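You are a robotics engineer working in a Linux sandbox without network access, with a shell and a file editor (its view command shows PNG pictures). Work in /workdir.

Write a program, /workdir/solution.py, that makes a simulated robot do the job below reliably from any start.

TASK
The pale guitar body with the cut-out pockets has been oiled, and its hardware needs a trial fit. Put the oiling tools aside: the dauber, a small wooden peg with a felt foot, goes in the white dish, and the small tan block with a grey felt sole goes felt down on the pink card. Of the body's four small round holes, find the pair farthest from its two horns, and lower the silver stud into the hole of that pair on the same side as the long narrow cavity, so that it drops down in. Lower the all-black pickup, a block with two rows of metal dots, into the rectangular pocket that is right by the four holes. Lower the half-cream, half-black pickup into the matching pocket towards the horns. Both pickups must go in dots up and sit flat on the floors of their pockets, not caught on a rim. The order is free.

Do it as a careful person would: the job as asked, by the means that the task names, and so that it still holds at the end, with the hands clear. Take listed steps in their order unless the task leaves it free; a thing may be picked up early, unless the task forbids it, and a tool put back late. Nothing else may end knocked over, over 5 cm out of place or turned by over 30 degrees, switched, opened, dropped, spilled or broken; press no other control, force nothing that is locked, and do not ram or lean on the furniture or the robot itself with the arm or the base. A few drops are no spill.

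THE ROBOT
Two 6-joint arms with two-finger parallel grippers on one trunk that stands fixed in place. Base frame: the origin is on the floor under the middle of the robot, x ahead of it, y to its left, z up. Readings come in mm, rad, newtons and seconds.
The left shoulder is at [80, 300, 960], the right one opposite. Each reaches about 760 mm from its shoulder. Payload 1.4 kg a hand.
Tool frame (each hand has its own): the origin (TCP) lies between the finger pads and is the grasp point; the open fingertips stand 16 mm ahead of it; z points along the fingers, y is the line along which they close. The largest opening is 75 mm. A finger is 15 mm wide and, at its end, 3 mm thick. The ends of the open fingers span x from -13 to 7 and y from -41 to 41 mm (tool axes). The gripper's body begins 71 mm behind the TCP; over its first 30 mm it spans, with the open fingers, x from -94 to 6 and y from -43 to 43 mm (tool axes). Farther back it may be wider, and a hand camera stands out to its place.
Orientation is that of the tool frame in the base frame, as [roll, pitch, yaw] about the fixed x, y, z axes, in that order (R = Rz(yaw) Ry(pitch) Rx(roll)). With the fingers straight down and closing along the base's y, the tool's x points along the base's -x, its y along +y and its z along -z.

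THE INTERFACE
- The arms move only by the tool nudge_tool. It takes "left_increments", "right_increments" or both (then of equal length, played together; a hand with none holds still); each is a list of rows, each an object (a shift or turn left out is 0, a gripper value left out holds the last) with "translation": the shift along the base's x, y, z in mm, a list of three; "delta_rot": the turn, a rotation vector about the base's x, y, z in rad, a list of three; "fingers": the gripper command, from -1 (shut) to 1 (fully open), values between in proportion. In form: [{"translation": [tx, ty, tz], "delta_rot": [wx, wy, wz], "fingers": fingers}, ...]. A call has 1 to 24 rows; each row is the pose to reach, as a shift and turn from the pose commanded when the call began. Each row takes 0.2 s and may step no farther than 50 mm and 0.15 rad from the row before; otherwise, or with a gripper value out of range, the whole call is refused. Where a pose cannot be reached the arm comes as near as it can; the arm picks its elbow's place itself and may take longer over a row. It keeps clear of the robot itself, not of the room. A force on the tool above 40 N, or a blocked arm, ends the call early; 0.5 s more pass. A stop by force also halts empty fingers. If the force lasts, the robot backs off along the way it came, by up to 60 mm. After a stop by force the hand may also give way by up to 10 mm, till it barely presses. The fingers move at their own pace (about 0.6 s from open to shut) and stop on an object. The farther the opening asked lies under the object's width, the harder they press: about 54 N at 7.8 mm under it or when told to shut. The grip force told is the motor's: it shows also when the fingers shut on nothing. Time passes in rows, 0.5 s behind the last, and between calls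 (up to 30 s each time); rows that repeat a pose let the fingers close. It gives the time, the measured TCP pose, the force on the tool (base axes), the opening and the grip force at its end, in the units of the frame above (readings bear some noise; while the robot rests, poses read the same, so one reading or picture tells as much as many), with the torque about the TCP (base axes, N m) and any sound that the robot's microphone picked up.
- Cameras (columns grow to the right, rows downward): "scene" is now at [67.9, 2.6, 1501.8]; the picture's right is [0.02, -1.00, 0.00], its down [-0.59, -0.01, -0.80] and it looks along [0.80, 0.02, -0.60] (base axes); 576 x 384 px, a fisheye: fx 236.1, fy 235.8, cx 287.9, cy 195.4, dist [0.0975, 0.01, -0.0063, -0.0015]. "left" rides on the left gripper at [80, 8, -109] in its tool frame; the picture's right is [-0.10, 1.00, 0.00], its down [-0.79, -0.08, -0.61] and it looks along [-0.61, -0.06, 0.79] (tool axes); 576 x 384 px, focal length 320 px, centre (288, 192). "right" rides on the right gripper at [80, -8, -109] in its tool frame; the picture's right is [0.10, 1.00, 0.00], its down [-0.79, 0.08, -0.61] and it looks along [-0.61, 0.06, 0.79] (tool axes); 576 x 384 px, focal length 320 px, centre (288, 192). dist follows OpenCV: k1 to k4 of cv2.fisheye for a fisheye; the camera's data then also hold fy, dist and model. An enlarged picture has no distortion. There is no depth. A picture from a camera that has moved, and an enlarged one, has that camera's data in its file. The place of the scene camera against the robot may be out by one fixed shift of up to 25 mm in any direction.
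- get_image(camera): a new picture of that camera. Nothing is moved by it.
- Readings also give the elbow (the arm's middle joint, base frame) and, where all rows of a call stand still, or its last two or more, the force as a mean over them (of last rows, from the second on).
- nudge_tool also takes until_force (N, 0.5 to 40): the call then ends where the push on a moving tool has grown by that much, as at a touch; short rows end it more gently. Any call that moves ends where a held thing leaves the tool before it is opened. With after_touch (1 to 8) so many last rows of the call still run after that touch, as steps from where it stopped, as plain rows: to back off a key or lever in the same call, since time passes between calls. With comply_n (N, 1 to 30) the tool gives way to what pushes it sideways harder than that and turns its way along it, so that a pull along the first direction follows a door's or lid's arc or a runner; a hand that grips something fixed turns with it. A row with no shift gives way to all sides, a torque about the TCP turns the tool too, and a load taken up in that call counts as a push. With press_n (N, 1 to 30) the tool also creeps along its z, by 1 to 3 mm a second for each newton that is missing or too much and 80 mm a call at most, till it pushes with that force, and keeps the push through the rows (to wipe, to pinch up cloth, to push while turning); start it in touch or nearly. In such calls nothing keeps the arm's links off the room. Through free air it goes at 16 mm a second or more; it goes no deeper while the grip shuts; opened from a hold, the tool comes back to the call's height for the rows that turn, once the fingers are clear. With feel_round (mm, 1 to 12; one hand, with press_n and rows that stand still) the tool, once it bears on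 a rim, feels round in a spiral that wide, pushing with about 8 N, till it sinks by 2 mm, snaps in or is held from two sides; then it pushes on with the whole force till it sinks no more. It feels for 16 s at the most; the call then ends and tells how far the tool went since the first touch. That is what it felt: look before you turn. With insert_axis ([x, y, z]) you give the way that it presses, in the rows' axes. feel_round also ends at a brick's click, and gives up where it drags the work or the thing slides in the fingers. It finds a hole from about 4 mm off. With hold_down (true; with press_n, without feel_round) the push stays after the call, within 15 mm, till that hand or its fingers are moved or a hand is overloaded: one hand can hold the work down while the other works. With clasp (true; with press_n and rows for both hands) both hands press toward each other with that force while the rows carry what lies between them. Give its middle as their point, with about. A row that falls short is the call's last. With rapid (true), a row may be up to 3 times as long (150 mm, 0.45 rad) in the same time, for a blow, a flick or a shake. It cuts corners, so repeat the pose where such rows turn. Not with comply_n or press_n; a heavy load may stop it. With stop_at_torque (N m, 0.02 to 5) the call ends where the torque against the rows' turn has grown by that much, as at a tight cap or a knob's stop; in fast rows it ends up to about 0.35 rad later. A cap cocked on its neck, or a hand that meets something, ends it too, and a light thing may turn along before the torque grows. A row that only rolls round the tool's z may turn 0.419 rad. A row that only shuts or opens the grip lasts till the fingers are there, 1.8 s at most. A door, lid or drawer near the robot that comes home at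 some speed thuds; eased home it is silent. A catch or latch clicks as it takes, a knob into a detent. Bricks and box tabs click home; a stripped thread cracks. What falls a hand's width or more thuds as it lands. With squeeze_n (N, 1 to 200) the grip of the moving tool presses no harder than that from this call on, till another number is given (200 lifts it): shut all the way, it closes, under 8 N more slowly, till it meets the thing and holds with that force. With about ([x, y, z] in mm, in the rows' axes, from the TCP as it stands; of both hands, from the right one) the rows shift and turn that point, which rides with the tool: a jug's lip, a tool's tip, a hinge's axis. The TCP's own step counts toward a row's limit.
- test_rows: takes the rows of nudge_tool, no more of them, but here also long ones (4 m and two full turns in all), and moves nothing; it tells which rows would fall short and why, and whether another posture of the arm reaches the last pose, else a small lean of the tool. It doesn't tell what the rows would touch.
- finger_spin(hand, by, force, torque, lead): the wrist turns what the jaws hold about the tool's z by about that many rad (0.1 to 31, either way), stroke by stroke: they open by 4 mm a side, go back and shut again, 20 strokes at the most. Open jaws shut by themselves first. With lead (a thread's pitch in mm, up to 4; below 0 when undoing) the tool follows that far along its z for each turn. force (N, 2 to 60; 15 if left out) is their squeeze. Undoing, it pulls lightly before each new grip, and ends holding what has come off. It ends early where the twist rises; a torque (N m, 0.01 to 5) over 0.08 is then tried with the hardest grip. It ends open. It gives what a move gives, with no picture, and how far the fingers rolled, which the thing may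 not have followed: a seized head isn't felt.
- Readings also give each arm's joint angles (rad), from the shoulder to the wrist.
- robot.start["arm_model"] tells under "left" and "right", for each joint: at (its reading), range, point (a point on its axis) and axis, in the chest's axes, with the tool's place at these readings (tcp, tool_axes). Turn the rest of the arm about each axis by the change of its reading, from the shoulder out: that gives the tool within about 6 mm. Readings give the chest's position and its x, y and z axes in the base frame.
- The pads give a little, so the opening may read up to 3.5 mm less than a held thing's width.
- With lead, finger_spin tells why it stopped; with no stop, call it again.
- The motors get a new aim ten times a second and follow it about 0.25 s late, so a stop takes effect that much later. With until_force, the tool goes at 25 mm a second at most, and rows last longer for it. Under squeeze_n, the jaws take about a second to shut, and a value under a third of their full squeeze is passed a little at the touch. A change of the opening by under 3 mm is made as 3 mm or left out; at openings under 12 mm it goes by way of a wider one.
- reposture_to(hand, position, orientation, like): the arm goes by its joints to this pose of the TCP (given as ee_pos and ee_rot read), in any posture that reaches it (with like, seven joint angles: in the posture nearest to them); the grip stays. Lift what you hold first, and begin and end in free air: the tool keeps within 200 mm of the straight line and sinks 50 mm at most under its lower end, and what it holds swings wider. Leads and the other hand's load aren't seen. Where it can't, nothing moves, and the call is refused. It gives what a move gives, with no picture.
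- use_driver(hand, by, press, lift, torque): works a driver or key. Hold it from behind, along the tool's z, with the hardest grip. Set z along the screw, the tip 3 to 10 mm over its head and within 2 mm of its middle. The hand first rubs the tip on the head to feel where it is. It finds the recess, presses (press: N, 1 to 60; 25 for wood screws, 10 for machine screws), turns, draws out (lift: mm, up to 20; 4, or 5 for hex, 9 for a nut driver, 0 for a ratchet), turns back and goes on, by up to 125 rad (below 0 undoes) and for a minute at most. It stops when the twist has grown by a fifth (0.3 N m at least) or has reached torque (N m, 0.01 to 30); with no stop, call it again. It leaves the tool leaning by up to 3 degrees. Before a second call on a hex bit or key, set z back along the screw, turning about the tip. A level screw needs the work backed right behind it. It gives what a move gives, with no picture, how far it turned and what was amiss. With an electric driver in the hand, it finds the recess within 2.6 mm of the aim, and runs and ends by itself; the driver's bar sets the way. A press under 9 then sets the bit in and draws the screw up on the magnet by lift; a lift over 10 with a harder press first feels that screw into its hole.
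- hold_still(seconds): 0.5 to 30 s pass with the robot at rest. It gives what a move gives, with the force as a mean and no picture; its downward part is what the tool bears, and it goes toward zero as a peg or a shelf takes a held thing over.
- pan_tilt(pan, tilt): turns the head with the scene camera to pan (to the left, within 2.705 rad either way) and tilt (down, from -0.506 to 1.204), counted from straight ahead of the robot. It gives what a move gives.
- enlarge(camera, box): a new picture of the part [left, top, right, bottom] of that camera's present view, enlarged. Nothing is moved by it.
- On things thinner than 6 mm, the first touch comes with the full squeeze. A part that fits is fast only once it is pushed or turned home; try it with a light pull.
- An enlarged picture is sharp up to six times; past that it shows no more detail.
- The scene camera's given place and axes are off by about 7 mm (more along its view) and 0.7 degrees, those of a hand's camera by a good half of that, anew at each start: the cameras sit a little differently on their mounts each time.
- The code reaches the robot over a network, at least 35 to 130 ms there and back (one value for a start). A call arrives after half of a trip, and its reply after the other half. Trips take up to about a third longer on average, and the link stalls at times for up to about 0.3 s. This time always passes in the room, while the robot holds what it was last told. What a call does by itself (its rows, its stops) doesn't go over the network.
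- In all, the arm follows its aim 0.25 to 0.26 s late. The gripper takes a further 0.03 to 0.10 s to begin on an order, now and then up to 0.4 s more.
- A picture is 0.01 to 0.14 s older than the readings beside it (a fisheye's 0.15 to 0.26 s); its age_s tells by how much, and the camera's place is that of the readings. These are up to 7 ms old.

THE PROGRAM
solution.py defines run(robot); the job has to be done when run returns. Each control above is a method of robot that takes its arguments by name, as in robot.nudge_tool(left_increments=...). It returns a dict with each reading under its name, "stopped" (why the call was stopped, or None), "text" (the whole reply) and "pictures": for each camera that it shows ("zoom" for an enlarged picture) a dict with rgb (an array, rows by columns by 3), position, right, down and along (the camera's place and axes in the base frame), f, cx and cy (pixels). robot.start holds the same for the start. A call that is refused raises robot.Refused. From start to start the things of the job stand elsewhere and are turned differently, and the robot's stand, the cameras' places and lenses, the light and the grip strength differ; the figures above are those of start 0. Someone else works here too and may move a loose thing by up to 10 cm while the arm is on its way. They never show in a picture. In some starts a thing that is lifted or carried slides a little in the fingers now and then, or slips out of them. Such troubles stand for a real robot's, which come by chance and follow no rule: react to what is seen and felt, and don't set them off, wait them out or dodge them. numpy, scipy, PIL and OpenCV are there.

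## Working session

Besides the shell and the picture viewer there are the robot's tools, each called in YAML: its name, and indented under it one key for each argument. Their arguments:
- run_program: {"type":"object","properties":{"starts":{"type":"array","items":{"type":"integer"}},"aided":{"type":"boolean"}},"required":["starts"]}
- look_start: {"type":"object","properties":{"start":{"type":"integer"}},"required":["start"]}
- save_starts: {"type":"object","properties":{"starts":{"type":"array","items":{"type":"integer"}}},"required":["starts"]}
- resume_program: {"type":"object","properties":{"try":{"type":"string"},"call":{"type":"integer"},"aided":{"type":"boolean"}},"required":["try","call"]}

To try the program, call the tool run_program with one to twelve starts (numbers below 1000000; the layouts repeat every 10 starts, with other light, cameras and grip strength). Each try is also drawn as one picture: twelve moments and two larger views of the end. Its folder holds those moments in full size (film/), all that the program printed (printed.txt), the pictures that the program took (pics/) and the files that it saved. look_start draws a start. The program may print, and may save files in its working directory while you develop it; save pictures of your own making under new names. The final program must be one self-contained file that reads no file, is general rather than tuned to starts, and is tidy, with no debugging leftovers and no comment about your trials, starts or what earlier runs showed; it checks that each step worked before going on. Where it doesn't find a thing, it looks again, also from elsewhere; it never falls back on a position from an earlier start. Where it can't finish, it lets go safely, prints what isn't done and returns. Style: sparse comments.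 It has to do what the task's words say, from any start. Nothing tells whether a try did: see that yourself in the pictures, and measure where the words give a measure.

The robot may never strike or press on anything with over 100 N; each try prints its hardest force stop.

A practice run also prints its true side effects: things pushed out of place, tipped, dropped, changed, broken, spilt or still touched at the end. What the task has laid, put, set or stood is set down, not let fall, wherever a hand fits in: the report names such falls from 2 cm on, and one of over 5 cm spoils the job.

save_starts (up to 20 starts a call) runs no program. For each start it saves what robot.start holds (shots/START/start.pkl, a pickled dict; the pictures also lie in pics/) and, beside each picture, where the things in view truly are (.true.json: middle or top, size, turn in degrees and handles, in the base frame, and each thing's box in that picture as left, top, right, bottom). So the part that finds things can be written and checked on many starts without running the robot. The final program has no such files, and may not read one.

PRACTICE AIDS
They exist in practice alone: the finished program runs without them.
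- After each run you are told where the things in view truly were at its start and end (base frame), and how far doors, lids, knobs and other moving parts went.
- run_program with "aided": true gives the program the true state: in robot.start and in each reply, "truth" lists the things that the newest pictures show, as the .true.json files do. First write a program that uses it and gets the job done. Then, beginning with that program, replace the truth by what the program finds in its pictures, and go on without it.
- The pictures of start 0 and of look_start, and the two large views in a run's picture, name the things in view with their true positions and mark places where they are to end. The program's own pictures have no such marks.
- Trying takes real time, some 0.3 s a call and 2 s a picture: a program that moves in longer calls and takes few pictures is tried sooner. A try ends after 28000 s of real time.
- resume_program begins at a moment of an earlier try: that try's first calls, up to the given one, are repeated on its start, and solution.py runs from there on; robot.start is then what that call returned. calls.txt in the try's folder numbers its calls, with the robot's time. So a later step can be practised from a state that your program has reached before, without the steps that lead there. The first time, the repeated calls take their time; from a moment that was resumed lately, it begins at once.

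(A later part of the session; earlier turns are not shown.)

```bash
cd /workdir/dev; cat t13.py; sed -n 460,900p ../solution.py
```

```text
from lib import *
import resource,time
def state(run,upto):
    """Job as it stood at snap number upto."""
    s=int(run.split('start')[1])
    import types;R=types.SimpleNamespace(start=pickle.load(open(f'../shots/{s%10}/start.pkl','rb')))
    j=Job(R)
    arms={}
    for f in sorted(glob.glob(f'/workdir/runs/{run}/snap_*.pkl')):
        if int(f[-7:-4])>upto: break
        n,w,a,k=snap(f);arms[a[0].side]=a[0]
    j.world.guitar,j.world.eye_errors=w.guitar,w.eye_errors
    for t,u in zip(j.world.things,w.things): t.T=u.T
    j.arms=[arms['left'],arms['right']]
    for a in j.arms: a.held=None
    Z=sorted(glob.glob(f'/workdir/runs/{run}/pics/*_zoom.png'))[:4]
    j.world.plan=j.world.plan_view([View(load(f)) for f in Z])
    return j
def tool(w,T):
    T=inv(w.guitar)@T;return "%s head %.0f tilt %.1f"%(T[:3,3].round(),bearing(T[:,1])/DEG-90,np.arccos(-T[2,2])/DEG)
if __name__=='__main__':
    j=state(sys.argv[1],int(sys.argv[2]));w=j.world;th=j.black
    print(resource.getrusage(0).ru_maxrss/1024)
    for a in j.arms: print(a.side,a.error[:3],a.error[6:11]/DEG,a.error[11:14],a.error[14:17]/DEG,twist_between(a.told_mount,a.mount)[:3])
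    h=w.heights(2,but=th)
    picks=grips(w,h,j.arms,th,th.T)
    places=grips(w,h-4,j.arms,th,j.release_pose(th,j.goal(th)),lambda x:x+8)
    for k,g in sorted(places.items()): print(k[0],k[1:3],'%.1f'%(k[3]/DEG),'%.2f room %.2f'%(g.cost,g.arm.room(g.tool)),'pick %.2f'%picks[k].cost if k in picks else '')
    t=time.time();rel=j.relays(th,h,picks,places);print(len(rel),time.time()-t)
    for o in sorted(rel,key=lambda o:o[0])[:5]: print('%.2f'%o[0],o[3][:3,3],bearing(o[3][:,0])/DEG,o[1] and tool(w,o[2].tool))
    print([(int(o[3][1,3]),int(o[3][0,3])) for o in rel if abs(bearing(o[3][:,0]))<.01])
    for side in (1, -1):
        line = FINGER * [1, side, 1] + [0, side * gap / 2, 0]
        for a, b, count in zip(line, line[1:], (12, 12, 2, 5, 12)):
            points.append(np.linspace(a + 0.15 * (b - a), b - 0.15 * (b - a), count))
            directions.append(np.tile(-side * unit(b - a), (count, 1)))
    points = np.vstack(points)
    return points, np.vstack(directions), np.tile(LIGHTER, (len(points), 1)).astype(float)


def hand_solids(gap):
    """The fingers and the gripper's body as convex solids in the tool's frame."""
    tip = np.vstack([FINGER[1:], [[-6, 2.8, 15.6], [-27, 6, -12], [6, 0, -12]]])
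    root = np.vstack([FINGER[[0, 1, 5]], [[6, 0, -12], [6, 0, -71], [6, 25, -71], [-60, 0, -71], [-60, 25, -71]]])
    fingers = [part * [1, side, 1] + [0, side * gap / 2, 0] for side in (1, -1) for part in (tip, root)]
    return fingers + [box((-94, 6), (-43, 43), (-101, -71))]


class Arm:
    """One arm. The world's frame is the one the head camera sees; the arm learns how its readings differ from it."""

    UPPER, FORE, WRIST = 264.0, 252.2, 74.0
    WRIST_CENTRE = np.array([-43.6, 0, -166.5])
    # Errors: the base's twist, joints two to five, droop with reach, the tool's twist, and a twist that holds nearby.
    PRIOR = spread([15, 15, 4], np.array([0.3, 0.3, 1.0]) * DEG, np.array([0.4, 0.5, 2, 1.8, 0.2]) * DEG,
                   [3] * 3, np.array([1.5, 1.5, 3.5]) * DEG, [2] * 3, [0.3 * DEG] * 3)
    BANDS = np.array([5, 10, 7, 6, 5, 4.5]) / 1000  # how far each joint trails its aim through friction and play
    PLAY = 0.0025  # the first joint's share of that which its reading does not show
    STIFFNESS = np.array([80, 80, 80, 10, 10, 10]) * 1000.0  # of the joints' drives, N mm per rad
    FLEX = 0.45  # mm per N by which the readings sink under a push while the tool stands still

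    def __init__(self, robot, side):
        self.robot, self.side, self.state = robot, side, robot.start
        self.sign = 1 if side == "left" else -1
        self.shoulder = np.array([60.0, 300.0 * self.sign, 960.0])
        self.lens = View(robot.start["pictures"][side])
        self.told_mount = self.mount = inv(self.reading) @ self.lens.told
        self.error, self.cov = np.zeros(len(self.PRIOR)), self.PRIOR.copy()
        self.last_look = self.reading
        self.slack, self.play = np.zeros(6), 0.0
        self.calibrated = False
        self.held = self.hold = self.first_hold = self.origin = None

    @property
    def reading(self):
        axes = Rotation.from_euler("xyz", self.state[self.side + "_ee_rot"]).as_matrix()
        return pose(self.state[self.side + "_ee_pos"], axes)

    @property
    def gap(self):
        return self.state[self.side + "_finger_gap"]

    @property
    def swing(self):
        """The first joint's turn to the left; the two arms count it in mirrored ways."""
        return -self.sign * self.state[self.side + "_joint angles"][0]

    @property
    def tool(self):
        return self.corrected(self.reading)

    def azimuth(self, point):
        return bearing(point[:2] - self.shoulder[:2])

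    def posture(self, reading):
        """Places and axes of the joints, and how much room the tightest of them has left (rad)."""
        centre = apply(reading, self.WRIST_CENTRE)
        azimuth = self.azimuth(centre)
        out, across = np.array([np.cos(azimuth), np.sin(azimuth), 0]), np.array([-np.sin(azimuth), np.cos(azimuth), 0])
        fingers = reading[:3, 2]
        link = unit(fingers - (fingers @ across) * across)
        shoulder, wrist = self.shoulder + 20 * out, centre - self.WRIST * link
        span = np.linalg.norm(wrist - shoulder)
        straight = (span ** 2 - self.UPPER ** 2 - self.FORE ** 2) / (2 * self.UPPER * self.FORE)
        bend = np.arccos(np.clip(straight, -1, 1))
        slant = np.arctan2((wrist - shoulder) @ out, wrist[2] - shoulder[2])
        upper = slant - bend * self.FORE / (self.UPPER + self.FORE)
        elbow = shoulder + self.UPPER * (np.sin(upper) * out + np.cos(upper) * UP)
        pitch = wrap(np.arctan2(link @ out, link[2]) - upper - bend) - 0.24
        hinge = np.cross(across, link)
        roll = np.arctan2(hinge @ reading[:3, 1], hinge @ reading[:3, 0])
        room = min(bend - 0.25 - 5 * max(straight - 1, 0), 2.7 - bend, 4 * (1.51 - abs(pitch)), 2.0 - abs(roll),
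                   1.35 - abs(np.arcsin(fingers @ across)), 2 * (upper + 0.6))
        return [(shoulder - 20 * out, UP), (shoulder, across), (elbow, across), (wrist, across), (centre, hinge),
                (centre, fingers)], room

    def screws(self, reading):
        """The tool's twist for a unit turn of each joint, a row to the joint."""
        joints, _ = self.posture(reading)
        return np.array([np.r_[np.cross(axis, reading[:3, 3] - point), axis] for point, axis in joints])

    def nearness(self, reading):
        twist = twist_between(self.last_look, reading)
        return np.exp(-(np.linalg.norm(twist[:3]) + 150 * np.linalg.norm(twist[3:])) / 250)

    def arrive(self, reading):
        """Lets the error that held near the last look fade on the way to this one."""
        fade = np.r_[np.ones(17), np.full(6, min(self.nearness(reading), 0.99))]
        self.error = fade * self.error
        self.cov = np.outer(fade, fade) * self.cov + (1 - fade ** 2) * self.PRIOR
        if self.nearness(reading) < 0.999:
            loose = self.screws(reading) * np.array([[1.2], [0.3], [0.3], [0.5], [2.5], [2.5]]) / 1000
            self.cov[17:, 17:] += loose.T @ loose
        self.last_look = reading

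    def corrector(self, reading):
        """The tool's pose in the world at this reading, as a function of the errors."""
        screws, near = self.screws(reading), self.nearness(reading)
        droop = screws[1] * (np.linalg.norm(reading[:2, 3] - self.shoulder[:2]) - 500) / 100

        def corrected(error):
            base = nudged(pose(self.shoulder), error[:6]) @ pose(-self.shoulder)
            twist = np.r_[self.play, error[6:10], 0] @ screws + error[10] * droop + near * error[17:]
            return base @ nudged(reading, twist) @ pose(error[11:14], error[14:17])
        return corrected

    def corrected(self, reading):
        return self.corrector(reading)(self.error)

    def reading_for(self, T):
        reading = T
        for _ in range(3):
            reading = reading @ inv(self.corrected(reading)) @ T
        return reading

    def room(self, T):
        base = nudged(pose(self.shoulder), self.error[:6]) @ pose(-self.shoulder)
        return self.posture(inv(base) @ T @ inv(pose(self.error[11:14], self.error[14:17])))[1]

    def eased(self, T):
        """T with the fingers tilted outward as far as it takes to be in reach."""
        azimuth = self.azimuth(T[:3, 3])
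        tilts = [nudged(T, np.r_[0, 0, 0, np.sin(azimuth), -np.cos(azimuth), 0] * k * DEG) for k in range(25)]
        return max(tilts, key=lambda tilted: min(self.room(tilted), 0.2))

    def above(self, T, height):
        """T raised and drawn back along the fingers' heading, which keeps it in reach."""
        return self.eased(pose(T[:3, 3] + height * (UP - 0.6 * T[:3, 2] * [1, 1, 0]), T[:3, :3]))

    def body(self, gap):
        """Points on the fingers, the gripper and the camera, in the tool's frame."""
        camera = apply(self.mount, box((-13, 0, 13), (-13, 13), (-28, -14, 0)))
        lines = [FINGER * [1, side, 1] + [0, side * gap / 2, 0] for side in (1, -1)]
        lines += [box([6], [side * gap / 2], (15, -71)) for side in (1, -1)]
        return np.vstack([camera, *hand_solids(gap), *(along(line, 5)[0] for line in lines)])

    def command(self, start, aims, gap=None):
        twists = [twist_between(start, aim) for aim in aims]
        rows = [{"translation": twist[:3].tolist(), "delta_rot": twist[3:].tolist()} for twist in twists]
        if gap is not None:
            rows = [dict(row, fingers=float(np.clip(gap / 37.5 - 1, -1, 1))) for row in rows]
        try:
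            self.state = self.robot.nudge_tool(**{self.side + "_increments": rows})
        except self.robot.Refused as why:
            raise Failed(f"a move of the {self.side} arm was refused: {why}")

    def aims(self, poses):
        """What to command for these readings so that each joint's slack is taken up on the way, and the slack then."""
        slack, aims = self.slack, []
        taken_up = slack @ self.screws(self.reading)
        for before, T in zip([self.reading] + poses, poses):
            screws = self.screws(T)
            limit = np.maximum(self.BANDS, np.abs(slack))
            turns = np.linalg.lstsq(screws.T, twist_between(before, T), rcond=1e-6)[0]
            slack = np.clip(slack + 4 * turns, -limit, limit)
            aims.append(nudged(T, slack @ screws - taken_up))
        return aims, slack

    def send(self, poses, gap=None):
        """Goes through these readings in one call, and learns from where it ends how much slack is taken up."""
        aims, slack = self.aims(poses)
        screws = self.screws(poses[-1])
        swing = self.swing
        self.command(self.reading, aims, gap)
        play = np.clip(self.play + swing - self.swing, -self.PLAY, self.PLAY)
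        miss = twist_between(poses[-1], self.reading) + (play - self.play) * screws[0]
        doubt = spread(0.5 * self.BANDS) @ screws
        slack = slack - 0.7 * doubt @ np.linalg.solve(screws.T @ doubt + spread([0.7] * 3, [0.002] * 3), miss)
        self.slack, self.play = np.clip(slack, -1.2 * self.BANDS, 1.2 * self.BANDS), play
        if self.state["stopped"]:
            raise Failed(f"the {self.side} arm was stopped: {self.state['stopped']}")

    def loaded(self, reading, force):
        """The aim at which the soft joints push straight down with this force while the tool stays at the reading."""
        aim, pads = reading, apply(reading, PAD)
        for (point, axis), stiffness in zip(self.posture(reading)[0][::-1], self.STIFFNESS[::-1]):
            aim = pose(point, axis * (axis @ np.cross(pads - point, -force * UP)) / stiffness) @ pose(-point) @ aim
        return aim

    def press(self, force, sink, approach=()):
        """Pushes straight down on what may give way by about that far, and eases off again where it got to.

        The approach, pairs of a reading and a force, is played first.
        """
        start, light = approach[-1] if approach else (self.reading, 0)
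        ramp = np.minimum(np.arange(1, 12) / 8, 1)
        poses, forces = zip(*approach, *((raised(start, -s * sink), light + s * (force - light)) for s in ramp))
        aims, self.slack = self.aims(list(poses))
        lead = twist_between(poses[-1], aims[-1])
        aims = [self.reading, *map(self.loaded, aims, forces)]
        for first in range(1, len(aims), 24):
            self.command(aims[first - 1], aims[first:first + 24])
            if self.state["stopped"]:  # a stop takes the push off by itself
                self.slack = np.zeros(6)
                return
        rest = nudged(raised(start, min(self.reading[2, 3] - start[2, 3] + self.FLEX * force, 0)), lead)
        self.command(aims[-1], [self.loaded(rest, s * force) for s in np.linspace(1, 0, 7)[1:]])

    def path(self, start, goal, step):
        """Readings between two, along an arc round the shoulder."""
        swing = wrap(self.azimuth(goal[:3, 3]) - self.azimuth(start[:3, 3]))

        def swung(T, angle):
            return pose(self.shoulder, angle * UP) @ pose(-self.shoulder) @ T
        twist = twist_between(start, swung(goal, -swing))
        radius = max(np.linalg.norm(T[:2, 3] - self.shoulder[:2]) for T in (start, goal))
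        length = np.hypot(np.linalg.norm(twist[:3]), radius * swing)
        count = int(max(length / step, (np.linalg.norm(twist[3:]) + abs(swing)) / 0.085, 3)) + 1
        return [swung(nudged(start, s * twist), s * swing) for s in np.arange(1, count + 1) / count]

    def travel(self, *goals, step=22, gap=None):
        poses = [self.reading]
        for goal in goals:
            poses += self.path(poses[-1], goal, step)
        for first in range(1, len(poses), 24):
            shift = twist_between(poses[first - 1], self.reading)
            self.send([nudged(T, shift) for T in poses[first:first + 24]], gap)

    def move(self, *goals, **options):
        self.travel(*map(self.reading_for, goals), **options)

    def settle(self, goal, across=1.0, height=1.5, angle=0.8 * DEG, tries=5):
        for left in range(tries, -1, -1):
            miss = twist_between(self.tool, goal)
            there = np.linalg.norm(miss[:2]) < across and abs(miss[2]) < height and np.linalg.norm(miss[3:]) < angle
            if there or not left:
                return there
            self.move(nudged(self.tool, 0.8 * miss), step=8)

    def set_gap(self, gap):
        self.send([self.reading] * 2, gap)

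    def check_grip(self):
        self.state = self.robot.hold_still(seconds=1.0)
        if self.held and self.gap < 2.5:
            print(f"the {self.held.name} slipped out of the fingers")
            self.held.T = self.held = None

    def park(self):
        self.travel(pose((300, 560 * self.sign, 1100), hand_axes(48 * DEG * self.sign, 35 * DEG)))


# ---------------------------------------------------------------- what stands where

class World:
    """The bench as the head camera and the hand cameras see it."""

    CORNER, CELLS = np.array([320.0, -740.0]), (300, 740)  # the mapped area, 2 mm to the cell

    def __init__(self, robot):
        self.robot = robot
        self.things = make_things()
        self.dish = self.things[5]
        self.guitar = self.lens = self.plan = None
        self.pan, self.eye_errors = 0.0, {}
        cells = np.indices(self.CELLS).transpose(1, 2, 0)
        self.grid = np.dstack([self.CORNER + 2.0 * cells, np.full(self.CELLS, BENCH)])

    def ground(self, points):
        cell = np.clip(apply(inv(self.guitar), points)[..., :2] + 250.5, 0, 499).astype(int)
        return RELIEF[cell[..., 0], cell[..., 1]]

    def heights(self, margin, but=None):
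        """Height map of the guitar and the known things, widened by the margin."""
        heights = self.ground(self.grid)
        for thing in self.things:
            if thing.T is not None and thing is not but:
                points = apply(thing.T, thing.shape.points)
                corners = ((points[:, :2] - self.CORNER)[:, ::-1] / 2).round().astype(np.int32)
                patch = cv2.fillConvexPoly(np.zeros_like(heights), cv2.convexHull(corners), points[:, 2].max())
                heights = np.maximum(heights, patch)
        return widened(heights, margin / 2)

    def cell(self, points):
        cell = np.clip((points[..., :2] - self.CORNER) / 2 + 0.5, 0, np.array(self.CELLS) - 1).astype(int)
        return cell[..., 0], cell[..., 1]

    def clearance(self, heights, points):
        return (points[..., 2] - heights[self.cell(points)]).min()

    def guitar_model(self, view, T):
        tall = [apply(thing.T, thing.shape.points) for thing in self.things if thing.T is not None]
        hidden = view.cover([apply(T @ inv(self.guitar), points) for points in tall if points[:, 2].max() > TOP + 3])
        return Edges(view, T, *GUITAR_EDGES, hidden)

    def model(self, thing, near, depth=np.inf):
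        """A thing's edges up to that depth behind its middle, less those that are hidden while it is near that pose."""
        def edges(view, T):
            points, directions, shades = thing.shape.outline(view, T)
            camera = T @ inv(near)
            eye, at = inv(camera)[:3, 3], apply(near, points)
            rays = at[:, None] + unit(eye - at)[:, None] * np.arange(5.0, 120, 4)[:, None]
            seen = (self.ground(rays) < rays[..., 2] + 1).all(1) & (points[:, :2] @ unit(inv(T)[:2, 3]) > -depth)
            if self.dish.T is not None and thing is not self.dish:
                wall = np.abs(np.linalg.norm(rays[..., :2] - self.dish.T[:2, 3], axis=2) - 35) < 3
                seen &= ~(wall & (rays[..., 2] < BENCH + DISH_HEIGHT)).any(1)
            nearer = np.linalg.norm((near[:3, 3] - eye)[:2]) - 15
            before = [apply(camera @ other.T, other.shape.points) for other in self.things
                      if other.T is not None and other is not thing and other.grips
                      and (np.linalg.norm((other.T[:3, 3] - eye)[:2]) < nearer or other.T[2, 3] > near[2, 3] + 1)]
            return Edges(view, T, points[seen], directions[seen], shades[seen], view.cover(before))
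        return edges

    # ---- head camera

    @property
    def eye_error(self):
        return self.eye_errors.get(self.pan, np.eye(4))

    def aim_head(self, pan):
        self.pan = pan
        self.robot.pan_tilt(pan=pan, tilt=0.8)
        self.lens = self.robot.get_image(camera="scene")["pictures"]["scene"]

    def head_view(self, centre, reach):
        """Enlarged picture of the head camera round a point."""
        lens = self.lens
        eye = View(lens).told @ self.eye_error
        seen = apply(inv(eye), centre)
        K = np.array([[lens["f"], 0, lens["cx"]], [0, lens["fy"], lens["cy"]], [0, 0, 1]])
        middle = cv2.fisheye.distortPoints((seen[:2] / seen[2]).reshape(1, 1, 2), K, np.array(lens["dist"]))[0, 0]
        half = max(1.05 * lens["f"] * reach / np.linalg.norm(seen), 36)
        middle = np.clip(middle, half, np.array(lens["rgb"].shape[1::-1]) - half)
        reply = self.robot.enlarge(camera="scene", box=[int(v) for v in np.r_[middle - half, middle + half]])
        return View(reply["pictures"]["zoom"])

    def take_tiles(self):
        return [self.head_view(np.array([580.0, y, BENCH]), 270) for y in (-150, 150, -480, 480)]

    def plan_view(self, tiles, eye):
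        """The tiles joined into one picture that looks straight down, a millimetre of bench to the pixel."""
        strips = []
        for first in range(0, 2 * self.CELLS[0] + 60, 60):
            x, y = np.mgrid[first:first + 60, :2 * self.CELLS[1]] + self.CORNER[:, None, None]
            seen = apply(inv(eye), np.dstack([x, y, np.full(x.shape, BENCH)]))
            total, weights = 0, 1e-6
            for tile in tiles:
                pixels = tile.pixels(seen)
                inset = np.clip(np.minimum(pixels, tile.size - 1 - pixels).min(-1), 0, None)
                weight = (inset * (tile.sample(tile.hidden, pixels) == 0))[..., None] ** 4
                total, weights = total + weight * tile.sample(tile.rgb, pixels), weights + weight
            strips.append(np.uint8(total / weights + 0.5))
        cy, cx = eye[:2, 3] - self.CORNER + 0.5
        view = View({"rgb": np.vstack(strips), "f": eye[2, 3] - BENCH, "cx": cx, "cy": cy, "position": eye[:3, 3],
                     "right": [0, 1, 0], "down": [1, 0, 0], "along": [0, 0, -1]})
        logs = np.log(cv2.GaussianBlur(view.rgb.astype(np.float32), (0, 0), 0.8) + 8)
        tint = np.dstack([logs[..., 1], logs[..., 0] - logs[..., 1], logs[..., 2] - logs[..., 1]])
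        view.hidden = widened(np.uint8(~view.rgb.any(2)), 3)
        bench = np.s_[140:420:4, 140:-140:4]
        view.tint = np.where(view.hidden[..., None], 0, tint - np.median(tint[bench][view.hidden[bench] == 0], 0))
        return view

    def match_guitar(self, plan):
        """Rough pose of the guitar, from sliding and turning its outline over the plan view."""
        cells = self.grid[::2, ::2] + [0, 0, TOP - BENCH]
        light = plan.sample(cv2.GaussianBlur(plan.tint[..., 0], (0, 0), 4), plan.pixels(apply(inv(plan.told), cells)))
        slope = np.dstack(np.gradient(light))
        slope = cv2.GaussianBlur(slope / (np.linalg.norm(slope, axis=2, keepdims=True) + 0.03), (0, 0), 1.2)
        slope = np.pad(slope, ((60, 60), (60, 60), (0, 0)))
        matches = []
        for yaw in np.arange(0, 360, 4) * DEG:
            points, directions = (part @ turn(yaw * UP).T for part in GUITAR_EDGES[:2])
            pattern = np.zeros((121, 121, 2), np.float32)
            np.add.at(pattern, tuple((points[:, :2].T / 4 + 60.5).astype(int)), np.cross(directions, UP)[:, :2])
            merit = cv2.matchTemplate(slope, pattern, cv2.TM_CCORR)
            matches.append((merit.max(), pose(cells[np.unravel_index(merit.argmax(), merit.shape)], yaw * UP)))
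        return max(matches, key=lambda match: match[0])[1]

    def survey(self):
        """Looks over the whole bench. At each new pan the guitar, level and of known size, corrects the camera."""
        tiles = self.take_tiles()
        eye, before = tiles[0].told @ self.eye_error, self.guitar
        for anew in (before is None, True):
            guess = self.match_guitar(self.plan_view(tiles, eye)) if anew else before
            camera, shift = (0.02, 10) if self.pan in self.eye_errors else (1, 3 if anew else 0.1)
            prior = spread([20 * camera] * 3, [0.7 * DEG * camera] * 3,
                           [shift, shift, 0.01], [1e-5, 1e-5, min(shift, 4) * DEG])
            found = fit(tiles[:2], self.guitar_model, lambda x: inv(nudged(eye, x[:6])) @ nudged(guess, x[6:]),
                        prior, [14, 14, 10, 10, 8, 6, 4, 3, 2])
            if found.share > 0.7:
                break
        else:
            raise Failed("the guitar body is not to be seen")
        self.eye_errors[self.pan] = inv(tiles[0].told) @ nudged(eye, found.x[:6])
        self.guitar = nudged(guess, found.x[6:])
        self.plan = self.plan_view(tiles, tiles[0].told @ self.eye_error)
        for thing in self.things:
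            if thing.T is not None and thing.T[2, 3] > BENCH + 8:  # it rides on the guitar
                thing.T = self.guitar @ inv(before) @ thing.T

    def candidates(self, thing, plan, leeway):
        """Poses at which the plan view has the thing's colours, the likeliest first."""
        step = 1 if thing.foot < 10 else 2
        spots = np.dstack([self.grid[..., :2], widened(self.ground(self.grid), thing.foot / 2)])[::step, ::step]
        seen = apply(inv(plan.told), spots).astype(np.float32)
        turns = [turn(yaw * UP) for yaw in np.arange(0, max(thing.period, DEG), 15 * DEG)]
        merit = np.zeros((len(turns), *spots.shape[:2]), np.float32)
        for points, tint, weight in thing.probes:
            mean, sigma = np.float32(TINTS[tint])
            likeness = np.exp(-0.5 * (((plan.tint - mean) / sigma) ** 2).sum(2) / (leeway if weight > 0 else 1))
            for k, R in enumerate(turns):
                for offset in np.float32(points @ R.T @ plan.told[:3, :3]):
                    merit[k] += weight / len(points) * plan.sample(likeness, plan.pixels(seen + offset))
        best, found = merit.max(0), []
        for _ in range(16):
            at = np.unravel_index(best.argmax(), best.shape)
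            found.append((best[at], pose(spots[at], turns[merit[(slice(None), *at)].argmax()])))
            best[np.linalg.norm(spots[..., :2] - spots[at][:2], axis=2) < 11] = -1
        return found

    def refine(self, thing, T, view, eye, reach=6):
        """The thing's pose on its support near T, and the share of its edges that the view shows there."""
        scale = view.f / np.linalg.norm(T[:3, 3] - eye[:3, 3])
        prior = spread([reach, reach, 0.1], [1e-4, 1e-4, 8 * DEG if thing.period else 1e-4])
        problem = [view], self.model(thing, T), lambda x: inv(eye) @ nudged(T, x), prior
        fits = [fit(*problem, NEAR[4:])]
        fits += [fit(*problem, NEAR[2:], (int(reach * scale) + 2, 2), np.r_[np.zeros(5), yaw * DEG])
                 for yaw in ((0, 6, -6) if thing.period else (0,))]
        found = max(fits, key=lambda one: one.hits)
        return nudged(T, found.x), found.share * (found.hits > 12)

    def inspect(self, thing, T, arm):
        if arm:
            return self.refine(thing, T, self.hand_view(arm, apply(T, 2 * thing.shape.points)), arm.tool @ arm.mount)
        view = self.head_view(T[:3, 3], 90)
        return self.refine(thing, T, view, view.told @ self.eye_error)

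    def search(self, thing, plan, leeway, arm=None):
        others = [one.T for one in self.things if one is not thing and one.T is not None and one.grips and thing.grips]
        rated = []
        for merit, T in self.candidates(thing, plan, leeway):
            T, share = self.refine(thing, T, plan, plan.told)
```

```bash
cd /workdir/dev; sed -n 900,1180p ../solution.py
```

```text
            T, share = self.refine(thing, T, plan, plan.told)
            if merit > 0.2 and share > 0.4 and all(np.linalg.norm((T - other)[:3, 3]) > 19 for other in others):
                rated.append((merit + 2 * share, T))
        rated.sort(key=lambda entry: -entry[0])
        guesses = [T for rating, T in rated if rating > rated[0][0] - 0.3]
        return self.confirm(thing, guesses, 0.75 if arm else 0.6, arm)

    def confirm(self, thing, guesses, least, arm=None):
        """Sets the thing's pose by the first guess that a close look, with the head's or a hand's camera, bears out."""
        thing.T = None
        for guess in guesses:
            T, share = self.inspect(thing, guess, arm)
            if share > least:
                thing.T = T
                return True
        return False

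    def review(self, seats):
        """Finds each thing where it was or belongs, else anywhere on the bench, also with the head turned aside."""
        missing = list(self.things)
        for pan, leeway in ((0.0, 1), (0.3, 2), (-0.3, 4)):
            self.aim_head(pan)
            try:
                self.survey()
            except Failed as why:
                print(why)
                continue
            for thing in list(missing):
                known = [thing.T] if thing.T is not None else []
                seat = [self.guitar @ seats[thing]] if thing in seats else []
                sunk = known and seat and np.linalg.norm((known[0] - seat[0])[:3, 3]) < 8  # its outline lies in shadow
                least = 0.55 if sunk else 0.7
                if (self.confirm(thing, known, least) or self.confirm(thing, seat, 0.65)
                        or self.search(thing, self.plan, leeway)):
                    missing.remove(thing)
            if not missing:
                return
        if self.guitar is None:
            raise Failed("there is no guitar body to work on")
        for thing in missing:
            thing.T = None

    # ---- hand cameras

    def hand_view(self, arm, points=None):
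        """A picture of the hand's camera, enlarged round the points if there are any."""
        if points is None:
            view = View(self.robot.get_image(camera=arm.side)["pictures"][arm.side])
        else:
            pixels = arm.lens.pixels(apply(inv(arm.tool @ arm.mount), points))
            low, high = pixels.min(0), pixels.max(0)
            half = arm.lens.size / 2 * np.clip(((high - low + 36) / arm.lens.size).max(), 0.2, 1)
            middle = np.clip((low + high) / 2, half, arm.lens.size - half)
            reply = self.robot.enlarge(camera=arm.side, box=[int(v) for v in np.r_[middle - half, middle + half]])
            view = View(reply["pictures"]["zoom"])
        view.hidden = view.cover([apply(inv(arm.mount), solid) for solid in hand_solids(arm.gap)], int(view.f / 120))
        return view

    def scout(self, arm, thing):
        """Searches the part of the bench that the hand's camera sees."""
        view = self.hand_view(arm)
        self.sight_guitar(arm, [view])
        return self.search(thing, self.plan_view([view], arm.tool @ arm.mount), 2, arm)

    def sight(self, arm, views, model, T, prior, reach):
        """Fits a model standing near T together with the arm's errors. Returns its pose, or None if it isn't there."""
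        reading = views[0].told @ inv(arm.told_mount)
        arm.arrive(reading)
        corrected, screws, n = arm.corrector(reading), arm.screws(reading), len(arm.error)

        def search(cov, twist):
            return best_fit(views, model, lambda x: inv(corrected(arm.error + x[:n]) @ arm.mount) @ nudged(T, x[n:]),
                            block_diag(cov, prior), (reach, 3), np.r_[np.zeros(n - 6), twist, np.zeros(6)])
        found = search(arm.cov, np.zeros(6))
        if found.share < 0.7:  # the wrist may have settled otherwise than it reads
            loose = screws * np.array([[0.2], [0.2], [0.3], [1.5], [1], [1]]) * DEG
            cov = arm.cov + block_diag(np.zeros((n - 6, n - 6)), loose.T @ loose + spread([3] * 3, [0] * 3))
            roll = np.r_[0, 0, 0, views[0].told[:3, 2]]
            twists = np.outer((0, 2, -2), screws[3]) if arm.calibrated else np.outer((3, -3, 6, -6), roll)
            other = max((search(cov, twist * DEG) for twist in twists), key=lambda result: result.hits)
            found = other if other.hits > 1.1 * found.hits else found
        if found.share < 0.55 or found.hits < 25:
            return None
        arm.error, arm.cov = arm.error + found.x[:n], found.cov[:n, :n]
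        return nudged(T, found.x[n:])

    def sight_guitar(self, arm, views, reach=18):
        prior = spread([0.2] * 3, [0.05 * DEG] * 3)
        return self.sight(arm, views, self.guitar_model, self.guitar, prior, reach) is not None

    def sight_thing(self, arm, thing, view, reach):
        prior = spread([reach / 2, reach / 2, 0.5], [0.2 * DEG, 0.2 * DEG, 6 * DEG if thing.period else 1e-4])
        distance = np.linalg.norm(thing.T[:3, 3] - (arm.tool @ arm.mount)[:3, 3])
        T = self.sight(arm, [view], self.model(thing, thing.T), thing.T, prior, int(reach * view.f / distance))
        if T is not None:
            thing.T = pose([*T[:2, 3], thing.T[2, 3]], turn_between(thing.T, T)[2] * UP) @ pose(rot=thing.T[:3, :3])
        return T is not None

    def sight_held(self, arm, view):
        """Measures how the thing lies in the fingers: between the pads it may slide down, and seldom swings."""
        thing, pivot = arm.held, pose(PAD)
        own = inv(pivot) @ arm.first_hold
        last = twist_between(pivot, arm.hold @ inv(own))
        down = np.r_[-arm.tool[2, :3], 0, 0, 0]
        grazing = thing.period and unit((inv(arm.hold) @ arm.mount)[:3, 3] - thing.grip_height * UP)[2] < 0.3
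        model = self.model(thing, arm.tool @ arm.hold, 0 if grazing else np.inf)  # a far edge then blurs into the near
        problem = [view], model, lambda x: inv(arm.mount) @ nudged(pivot, x) @ own
        firm, loose = (spread([3, 0.5, 3], np.array([1.2, swing, 1.2]) * DEG) for swing in (0.15, 2))
        millimetre = int(view.f / 130)
        fits = [fit(*problem, firm, [millimetre + 2] * 2 + NEAR[2:], start=last + slide * down)
                for slide in np.arange(-1.5, 10, 1.5)]
        fits.append(best_fit(*problem, loose, (8 * millimetre, 3), last))
        fits = [one for one in fits if one.share > 0.5 and one.hits > 25]
        if not fits:
            raise Failed(f"the {thing.name} does not lie in the fingers as it should")
        found = max(fits, key=lambda one: one.merit - min(np.linalg.norm((one.x - last)[:3]) / 25, 0.12)
                    - 0.03 * (one.x[4] / DEG) ** 2)
        arm.hold = nudged(pivot, found.x) @ own
        thing.T = arm.tool @ arm.hold

    def sight_swing(self, arm):
        """Measures how far a thing that hangs clear has swung between the pads."""
        thing, pivot = arm.held, pose(PAD)
        view = self.hand_view(arm, apply(thing.T, 1.1 * thing.shape.points))
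        model, down = self.model(thing, thing.T), np.r_[-arm.tool[2, :3], 0, 0, 0]
        prior, reaches = spread([3, 0.5, 3], np.array([1.2, 0.15, 1.2]) * DEG), [int(view.f / 130) + 2] * 2 + NEAR[2:]
        rated = []
        for degrees, slide in itertools.product(range(-18, 19, 3), (-1.5, 0, 1.5, 3)):
            own = pose(rot=[0, degrees * DEG, 0]) @ inv(pivot) @ arm.first_hold
            found = fit([view], model, lambda x: inv(arm.mount) @ nudged(pivot, x) @ own, prior, reaches,
                        start=slide * down)
            rated.append((found.merit - np.linalg.norm(found.x[:3]) / 50 - abs(degrees) / 250, own, found.x))
        _, own, x = max(rated, key=lambda entry: entry[0])
        arm.first_hold, arm.hold = pivot @ own, nudged(pivot, x) @ own
        thing.T = arm.tool @ arm.hold

    def sight_seated(self, arm, thing, play):
        """Measures how high and how level a thing lies in an opening that leaves it so much play."""
        view = self.hand_view(arm, apply(thing.T, 1.3 * thing.shape.points))
        self.sight_guitar(arm, [self.hand_view(arm), view])
        prior = spread([play, play, 3], [play * DEG] * 3)
        T = self.sight(arm, [view], self.model(thing, thing.T), thing.T, prior, int(view.f / 30))
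        if T is not None:
            thing.T = T

    def calibrate(self, arm):
        """Finds the hand's camera against its own fingers, then the arm's errors against the guitar."""
        offset = self.guitar[:3, 3] - arm.shoulder
        at = arm.shoulder + unit(offset * [1, 1, 0]) * min(np.linalg.norm(offset[:2]) - 150, 470)
        for height in (110, 80, 140):
            arm.move(arm.eased(pose([*at[:2], TOP + height], hand_axes(arm.azimuth(at), 25 * DEG))), gap=75)
            view = self.hand_view(arm)
            hidden, view.hidden = view.hidden, np.zeros_like(view.hidden)
            edges = finger_edges(arm.gap)
            found = fit([view], lambda v, T: Edges(v, T, *edges), lambda x: inv(nudged(arm.told_mount, x)),
                        spread([5] * 3, [0.4 * DEG] * 3), [20, 20, 14, 10, 8, 6, 4, 3, 2], (20, 2))
            if found.share > 0.6:
                arm.mount, view.hidden = nudged(arm.told_mount, found.x), hidden
                if self.sight_guitar(arm, [view], 66):
                    arm.calibrated = True
                    return
        raise Failed(f"the {arm.side} hand's camera does not find its bearings")


# ---------------------------------------------------------------- choosing grips

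Grip = namedtuple("Grip", "cost arm tool width")
TILTS = np.arange(15, 56, 2.5) * DEG
LOOKOUTS = (-130, 520, 45), (-260, 380, 0), (-230, 230, 0), (-200, 140, 30)  # from the guitar: x, y, degrees inward


def opening(width):
    return min(width + 18, 75)


def grips(world, heights, arms, thing, T, opened=opening, kinds=None):
    """The best grip on a thing at T for each arm, pair of faces and tilt of the hand."""
    point = apply(T, thing.grip_height * UP)
    found = {}
    for arm, (angle, width, short) in itertools.product(arms, kinds or thing.grips):
        azimuth, body = arm.azimuth(point), arm.body(opened(width))
        if thing.period:
            headings = bearing(T[:, 0]) + angle + np.array([0, np.pi])
        else:
            headings = azimuth + np.arange(-60, 61, 15) * DEG
        for heading, tilt in itertools.product(headings, TILTS):
            aside = abs(wrap(heading - azimuth))
            if aside > 110 * DEG:
                continue
            tool = pose(point - short * turn(heading * UP)[:, 0], hand_axes(heading, tilt)) @ pose(-PAD)
            room = min(arm.room(tool), arm.room(raised(tool, 15)) + 0.05)
            clear = world.clearance(heights, apply(tool, body)) if room > 0.1 else -1
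            if clear < 2:
                continue
            cost = 8 * max(0.45 - room, 0) + 0.4 * aside ** 2 + 2 * (tilt - 30 * DEG) ** 2 + 0.3 * max(6 - clear, 0)
            cost += 0.5 * (width > 60) + 0.02 * short
            key = arm.side, angle, short, tilt
            if key not in found or cost < found[key].cost:
                found[key] = Grip(cost, arm, tool, width)
    return found


def cheapest(found):
    return min(found, key=lambda grip: grip.cost, default=Grip(np.inf, None, None, 0))


def pairing(picks, places):
    """The cheapest pair of grips that agree in arm, faces and tilt, with its cost."""
    pairs = [(pick.cost + places[key].cost, pick, places[key]) for key, pick in picks.items() if key in places]
    return min(pairs, key=lambda pair: pair[0], default=(np.inf, None, None))


# ---------------------------------------------------------------- the job

class Job:
    def __init__(self, robot):
        self.robot = robot
        self.world = World(robot)
        self.arms = [Arm(robot, side) for side in ("left", "right")]
        self.dauber, self.block, self.cream, self.black, self.stud, self.dish, self.card = self.world.things
        self.seats = {self.cream: NECK_POCKET, self.black: BRIDGE_POCKET, self.stud: STUD_HOLE}
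        self.play = {self.cream: 3.0, self.black: 3.0, self.stud: 0.35}
        self.holders = {self.dauber: self.dish, self.block: self.card}
        self.order = [self.dauber, self.block, self.cream, self.black, self.stud]
        self.setbacks, self.misses = Counter(), Counter()

    def goal(self, thing):
        if thing in self.seats:
            return self.world.guitar @ self.seats[thing]
        holder = self.holders[thing]
        return raised(holder.T, 2 if holder is self.card else 3.5)

    def started(self, thing):
        """Whether this is the stud, and it sticks in its hole."""
        if thing is not self.stud or thing.T is None:
            return False
        return thing.T[2, 3] < TOP - 3 and np.linalg.norm((thing.T - self.goal(thing))[:2, 3]) < 8

    def release_pose(self, thing, goal):
        """Where the thing is let go: the fingers have no room in a pocket or a hole."""
        return raised(goal, {self.stud: 26, self.cream: 12, self.black: 12}.get(thing, 0))

    def relays(self, thing, heights, picks, places):
        """Ways by a bare spot of the bench or of the guitar's top, where the thing can be taken anew."""
        world = self.world
        tint = world.plan.sample(world.plan.tint, world.plan.pixels(apply(inv(world.plan.told), world.grid)))
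        taken = (np.abs(tint) > [0.45, 0.06, 0.08]).any(2) | (heights > BENCH + 1)
        supports = [(BENCH, widened(np.uint8(taken), 4), np.arange(560, 380, -5))]
        if thing.period:  # broad enough to bridge the holes
            supports.append((TOP, widened(np.uint8(heights != TOP), 4), np.arange(440, 620, 5)))
        foot = box(np.linspace(-1, 1, 9), np.linspace(-1, 1, 5), [0]) * thing.shape.points.max(0)
        ys = world.guitar[1, 3] + np.arange(-130, 171, 20)
        options = []
        for (level, taken, xs), y, yaw in itertools.product(supports, ys, np.arange(0, 180, 20) * DEG):
            spots = (pose((x, y, level), yaw * UP) for x in xs)
            spot = next((T for T in spots if not taken[world.cell(apply(T, foot))].any()), None)
            if spot is not None:
                between = grips(world, heights, self.arms, thing, spot)
                first, second = pairing(picks, between), pairing(between, places)
                options.append((first[0] + second[0], *first[1:], spot))
        return options

    def drags(self, thing, heights):
        """Ways to draw a thing over the bench, pinched at any angle, to where it can be taken squarely."""
        world, points = self.world, apply(thing.T, thing.shape.points)
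        kinds = [(a, np.ptp(thing.shape.points @ turn(a * UP)[:, 1]), 0) for a in np.arange(0, 180, 15) * DEG]
        pinches = self.wary(thing, grips(world, heights, self.arms, thing, thing.T, kinds=kinds)).values()
        front = apply(world.guitar, GUITAR_EDGES[0])[:, 0].min()  # the bench is sure to reach that far
        for course, length in itertools.product(np.arange(80, 281, 20) * DEG, (30, 60, 90)):
            way = np.linspace(0, length, 10)[1:, None, None] * turn(course * UP)[:, 0]
            if heights[world.cell(points + way)].max() <= BENCH and (points + way)[..., 0].min() > front:
                pinch = cheapest(one for one in pinches if one.arm.room(pose(way[-1, 0]) @ one.tool) > 0.1
                                 and world.clearance(heights, apply(one.tool, one.arm.body(75)) + way) > 2)
                after = cheapest(grips(world, heights, self.arms, thing, pose(way[-1, 0]) @ thing.T).values())
                yield pinch.cost + after.cost + length / 300, pinch, way[-1, 0]

    def wary(self, thing, found):
        """The grips, with those of a kind that has failed made dearer."""
        return {key: grip._replace(cost=grip.cost + 0.3 * self.setbacks[thing, grip.arm, grip.width])
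                for key, grip in found.items()}
```

```bash
cd /workdir/dev; sed -n 1180,1530p ../solution.py
```

```text
    def choose(self, thing):
        """The grip for taking the thing, and what to do with it then."""
        world = self.world
        heights = world.heights(2, but=thing)
        if self.started(thing):  # held by its head's rim, it goes all the way with the fingers clear of the wood
            pick = cheapest(grips(world, heights, self.arms, thing, raised(thing.T, 6.2)).values())
            if pick.arm is None:
                raise Failed("no arm can push the stud down")
            return pick, partial(self.press_home, pick.arm)
        picks = self.wary(thing, grips(world, heights, self.arms, thing, thing.T))
        if thing in (self.cream, self.black) and cheapest(picks.values()).cost > 2:
            cost, pinch, shift = min(self.drags(thing, heights), key=lambda option: option[0], default=(np.inf, 0, 0))
            if cost < cheapest(picks.values()).cost:
                return pinch, partial(self.drag, pinch.arm, shift)
        goal = self.release_pose(thing, self.goal(thing))
        eased = heights - 4 * (thing in self.seats)
        options = []
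        for degrees in (0, 15, -15, 30, -30, 45, -45, 60, -60, 75, -75, 90) if thing is self.block else (0,):
            turned = goal @ pose(rot=degrees * DEG * UP)
            places = self.wary(thing, grips(world, eased, self.arms, thing, turned, lambda width: width + 8))
            cost, pick, place = pairing(picks, places)
            options.append((cost + abs(degrees) / 60, pick, place, None))
        if min(option[0] for option in options) > 1.5:
            options += [(cost + 1, *rest) for cost, *rest in self.relays(thing, heights, picks, places)]
        cost, pick, place, spot = min(options, key=lambda option: option[0])
        if pick is None or cost == np.inf:
            raise Failed(f"no arm can bring the {thing.name} to its place")
        return pick, partial(self.put, place, spot)

    def cross(self, arm, goal, gap=None):
        """Takes the hand to a pose, just high enough above all that is known to stand on the way."""
        world = self.world
        heights = world.heights(12, but=arm.held)
        points = arm.body(max(arm.gap, gap or 0))
        if arm.held:
            points = np.vstack([points, apply(arm.hold, arm.held.shape.points)])
        start = arm.tool
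        for level in min(start[2, 3], goal[2, 3]) + np.arange(0, 200, 8):
            ends = [arm.eased(raised(T, max(level - T[2, 3], 0))) for T in (start, goal)]
            way = [ends[0], *arm.path(*ends, 10)]
            if min(world.clearance(heights, apply(T, points)) for T in way) > 30:
                break
        if level > start[2, 3] + 3:
            arm.move(ends[0], step=20)
            arm.settle(ends[0], 8, 5, 3 * DEG, 2)
        arm.move(ends[1], gap=gap)
        if level > goal[2, 3] + 3:
            arm.move(arm.eased(goal), step=20)

    def take(self, thing, grip):
        world, arm = self.world, grip.arm
        relative = inv(thing.T) @ grip.tool

        def approach(height):
            return arm.above(thing.T @ relative, height)

        def sight(reach):
            return world.sight_thing(arm, thing, world.hand_view(arm, apply(thing.T, 1.2 * thing.shape.points)), reach)

        def lost():
            if not self.started(thing):
                thing.T = None
            return Failed(f"the {thing.name} is not where it was")
        self.cross(arm, approach(55), opening(grip.width))
        world.sight_guitar(arm, [world.hand_view(arm)])
        if not sight(12):
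            raise lost()
        arm.settle(approach(22), 2, 3, tries=3)
        if not sight(5):
            raise lost()
        arm.move(approach(4), step=8)
        sight(3)
        if not arm.settle(approach(0), 1.0, 1.2, tries=4) and not arm.settle(approach(0), 2.2, 2.2, 1.5 * DEG, 4):
            raise Failed(f"the fingers do not get round the {thing.name}")
        hold = inv(arm.tool) @ thing.T
        arm.set_gap(0)
        widths = [width for _, width, _ in thing.grips]
        least = grip.width if grip.width in widths else min(widths)  # pinched askew, it may turn square
        if not least - 5 < arm.gap < grip.width + 2.5:
            arm.set_gap(opening(grip.width))
            raise Failed(f"the fingers did not close on the {thing.name}")
        arm.held, arm.origin = thing, thing.T
        arm.hold = arm.first_hold = pose((0, -apply(hold, thing.grip_height * UP)[1], 0)) @ hold

    def look(self, arm, goal):
        """Measures the held thing against the fingers, and the hand against the guitar if that is in view."""
        world, thing = self.world, arm.held
        points = np.vstack([apply(T, thing.shape.points) for T in (arm.tool @ arm.hold, goal)])
        views = [world.hand_view(arm), world.hand_view(arm, points)]
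        world.sight_held(arm, views[1])
        seen = world.sight_guitar(arm, views)
        thing.T = arm.tool @ arm.hold
        return seen

    def sunk(self, arm, mouth):
        """Looks how far the held thing's foot is below the guitar's top."""
        if not self.look(arm, mouth):
            raise Failed("the guitar body is not where it was")
        return TOP - arm.held.T[2, 3]

    def hover(self, arm, aim, lengthwise, sideways):
        """Steers the held thing by sight till it hangs level just over the aim, within these tolerances."""
        for _ in range(10):
            self.sunk(arm, aim)
            miss = twist_between(arm.held.T, aim)
            aside = miss[:3] @ arm.tool[:3, 1]
            skew = np.linalg.norm(miss[3:]) > 1.2 * DEG
            if miss[2] > -5 and np.linalg.norm(miss[:2]) < lengthwise and abs(aside) < sideways and not skew:
                return True
            step = 0.8 * np.r_[miss[:2], max(miss[2] + 3, -8), miss[3:] * skew]
            arm.move(nudged(arm.held.T, step) @ inv(arm.hold))
        return False

    def lift_clear(self, arm, mouth):
        for _ in range(7):
            arm.move(raised(arm.tool, min(TOP + 10 - arm.held.T[2, 3], 12)))
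            if self.sunk(arm, mouth) < -6:
                return
        raise Failed(f"the {arm.held.name} is caught")

    def insert_pickup(self, arm, mouth, width):
        """Lowers the pickup into its pocket as far as the fingers can go without touching the wood."""
        thing, hand = arm.held, arm.body(width + 10)
        heights = self.world.heights(10, but=thing)
        ahead = np.cross(arm.tool[:3, 1], UP)
        for offset in (0, -1.3, 1.3, 0, -2.6, 2.6):  # sight is least sure along its own line
            if not self.hover(arm, pose(offset * ahead) @ mouth, 1.15, 1.15):
                continue
            down, inside = 4.5 + thing.T[2, 3] - TOP, False
            for push in range(6):
                arm.move(raised(arm.tool, -min(down, 9)))
                sunk = self.sunk(arm, mouth)
                spare = min(self.world.clearance(heights, apply(arm.tool, hand)) - 2.5, 15 - sunk)
                inside = (inside or sunk > 2.5) and lean_of(thing.T) < 4 * DEG
                if inside and spare > -1.5 and (spare < 2 or push > 1 and sunk > 4):
                    return
                if not inside and (push or sunk > 2.5):
                    break
                down = spare if inside else 4.5 - sunk
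            self.lift_clear(arm, mouth)
        raise Failed(f"the {thing.name} does not go into its pocket")

    def start_stud(self, arm, mouth):
        """Lets the stud's tip weave lightly over the snug hole, and pushes it in far enough to stand by itself."""
        left = arm.tool[:3, 1]
        ahead = np.cross(left, UP)
        rows = np.arange(-2, 109)
        weave = (np.outer(np.interp(rows, (0, 104, 108), (0, 7.5, 4)), ahead)
                 + np.outer(np.interp(rows, np.r_[0, 4:104:8, 104], np.r_[0, 3.2 * (-1) ** np.arange(13), 0]), left))
        offsets = ((0, 0), (0, 0), (0, 0), (-1.5, 1), (1.5, -1), (-1.5, -1), (1.5, 1))
        for (farther, aside), deeper in zip(2 * offsets, itertools.cycle((2, 3.5, 1))):
            self.hover(arm, pose((farther - 3) * ahead + aside * left) @ mouth, 1.5, 0.7)
            touching = raised(arm.reading, TOP - deeper - self.stud.T[2, 3])
            descent = [(T, 0) for T in arm.path(arm.reading, touching, 2)]
            arm.press(8, 3, descent + [(pose(shift) @ touching, 0.7) for shift in weave])
            sunk, gain = self.sunk(arm, mouth), np.inf
            for force in (11, 12, 13, 14):  # in doubt, push on: pulling it out of the hole swings it in the fingers
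                if -2 < sunk < 6.3 and (sunk > 2 or gain > 1):
                    arm.press(force, 4)
                    gain = self.sunk(arm, mouth) - sunk
                    sunk += gain
            if sunk >= 6.3:
                return
            self.lift_clear(arm, mouth)
            self.world.sight_swing(arm)
        raise Failed("the stud does not go into its hole")

    def press_home(self, arm):
        goal = self.goal(self.stud)
        height = self.stud.T[2, 3] - goal[2, 3]
        for force in (10, 12, 12, 13, 13, 14):
            arm.press(force, min(height, 6))
            before, height = height, TOP - goal[2, 3] - self.sunk(arm, arm.held.T)
            if height < 0.7 or height < 3 and before - height < 0.4:
                break
        self.let_go(arm, self.stud.T)
        self.world.sight_seated(arm, self.stud, self.play[self.stud])

    def drag(self, arm, shift):
        arm.move(pose(shift + 2 * UP) @ arm.tool, step=6)
        self.let_go(arm, pose(shift) @ arm.origin)

    def set_down(self, arm, goal):
        """Lowers the held thing till it stands."""
        def height():
            return (arm.tool @ arm.hold)[2, 3] - goal[2, 3]
        arm.settle(raised(goal, max(height() - 12, 6)) @ inv(arm.hold), 2, 4, tries=3)
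        stalls = 0
        for _ in range(8):
            before = height()
            if before < 0:
                return
            arm.move(raised(goal, -1.5 if before < 9 else 5) @ inv(arm.hold), step=8)
            stalls = stalls + 1 if before - height() < 0.7 else 0
            if stalls and height() < (3 if stalls == 1 else 14):  # it may have slid down in the fingers unseen
                return
        raise Failed(f"the {arm.held.name} does not go down")

    def put(self, grip, spot=None):
        """Brings the held thing to its goal, or to the given spot, and lets it go."""
        world, arm, thing = self.world, grip.arm, grip.arm.held
        holder = self.holders.get(thing) if spot is None else None
        seated = spot is None and holder is None
        goal = self.goal(thing) if spot is None else spot
        spin = wrap(bearing((grip.tool @ arm.hold)[:, 0]) - bearing(goal[:, 0]))
        goal = goal @ pose(rot=(np.round(spin / np.pi) * np.pi if thing.period and not holder else spin) * UP)
        rim = TOP if seated else BENCH + DISH_HEIGHT if holder is self.dish else goal[2, 3]
        mouth = raised(goal, rim - goal[2, 3])
        self.cross(arm, arm.above(mouth @ inv(arm.hold), 18))
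        if seated and thing is self.stud:
            self.start_stud(arm, mouth)
            goal = thing.T
        elif seated:
            self.insert_pickup(arm, mouth, grip.width)
        else:
            self.look(arm, mouth)
            if holder:
                if not world.sight_thing(arm, holder, world.hand_view(arm), 15):
                    raise Failed(f"the {holder.name} is not where it was")
                goal = pose(self.goal(thing)[:3, 3], goal[:3, :3])
            self.set_down(arm, goal)
        self.let_go(arm, goal)
        if seated and thing is not self.stud:
            world.sight_seated(arm, thing, self.play[thing])

    def let_go(self, arm, T):
        wide = min(arm.gap + 12, 75)
        arm.set_gap(wide)
        for _ in range(3):
            if arm.gap < wide - 4:  # hemmed in, the fingers would drag what they press against
                arm.set_gap(0)
                arm.move(raised(arm.tool, 5))
                arm.set_gap(wide)
        arm.held.T, arm.held = T, None
        arm.move(arm.above(arm.tool, 25), step=10)

    def put_back(self, arm):
        """Sets the held thing down where it was taken, unless it is the stud and sticks in its hole."""
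        if self.started(arm.held):
            self.let_go(arm, arm.held.T)
        else:
            self.cross(arm, raised(arm.origin, 18) @ inv(arm.hold))
            self.set_down(arm, arm.origin)
            self.let_go(arm, arm.origin)

    def withdraw(self, arm):
        """Frees the hand and takes it out of the way."""
        for chances in range(4, -1, -1):
            try:
                if arm.held:
                    arm.check_grip()
                if arm.held and chances > 1:
                    self.put_back(arm)
                elif arm.held:
                    self.let_go(arm, arm.tool @ arm.hold)
                arm.move(arm.above(arm.tool, 50), step=15)
                arm.park()
                return
            except Failed as why:
                print(why)

    def calibrate(self):
        for arm in self.arms:
            if not arm.calibrated:
                try:
                    self.world.calibrate(arm)
                finally:
                    self.withdraw(arm)

    def seek(self, thing):
        """Looks with the hands' cameras, from the side and from the front, for a thing that the head does not find."""
        self.calibrate()
        for arm in self.arms:
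            try:
                for x, y, heading in LOOKOUTS:
                    at = self.world.guitar[:3, 3] + [x, y * arm.sign, 130]
                    self.cross(arm, arm.eased(pose(at, hand_axes(-heading * arm.sign * DEG, 10 * DEG))), 75)
                    if self.world.scout(arm, thing):
                        return
            finally:
                self.withdraw(arm)
        raise Failed(f"the {thing.name} is not to be seen")

    def locate(self):
        self.world.review(self.seats)
        for thing in self.world.things:
            if thing.T is None and self.misses[thing] < 2:
                try:
                    self.seek(thing)
                except Failed as why:
                    print(why)
                    self.misses[thing] += 1

    def attempt(self, thing):
        self.calibrate()
        pick, sequel = self.choose(thing)
        try:
            self.take(thing, pick)
            sequel()
        except Failed as why:
            print(why)
            self.setbacks[thing, pick.arm, pick.width] += 1
        finally:
            self.withdraw(pick.arm)

    def in_place(self, thing):
        if thing.T is None or self.holders.get(thing, thing).T is None:
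            return False
        miss = inv(self.goal(thing)) @ thing.T
        across = self.play.get(thing, 11) + 3
        height = 1.6 if thing is self.stud else 5
        return np.linalg.norm(miss[:2, 3]) < across and abs(miss[2, 3]) < height and lean_of(miss) < 4 * DEG

    def work(self):
        for arm in self.arms:
            arm.travel(pose(arm.reading[:3, 3] + [-15, 0, 110], arm.reading[:3, :3]))
            arm.park()
        tries = dict.fromkeys(self.order, 8)
        while True:
            self.locate()
            thing = next((thing for thing in self.order if tries[thing] and not self.in_place(thing)), None)
            if thing is None:
                return
            if thing.T is None or self.holders.get(thing, thing).T is None:
                tries[thing] = max(tries[thing] - 4, 0)
                continue
            tries[thing] -= 1
            try:
                self.attempt(thing)
            except Failed as why:
                print(why)


def run(robot):
    job = Job(robot)
    try:
        job.work()
    except (Failed, robot.Refused) as why:
        print(why)
    undone = [thing.name for thing in job.order if not job.in_place(thing)]
    print("Not in place: " + ", ".join(undone) if undone else "Everything is in place.")
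```

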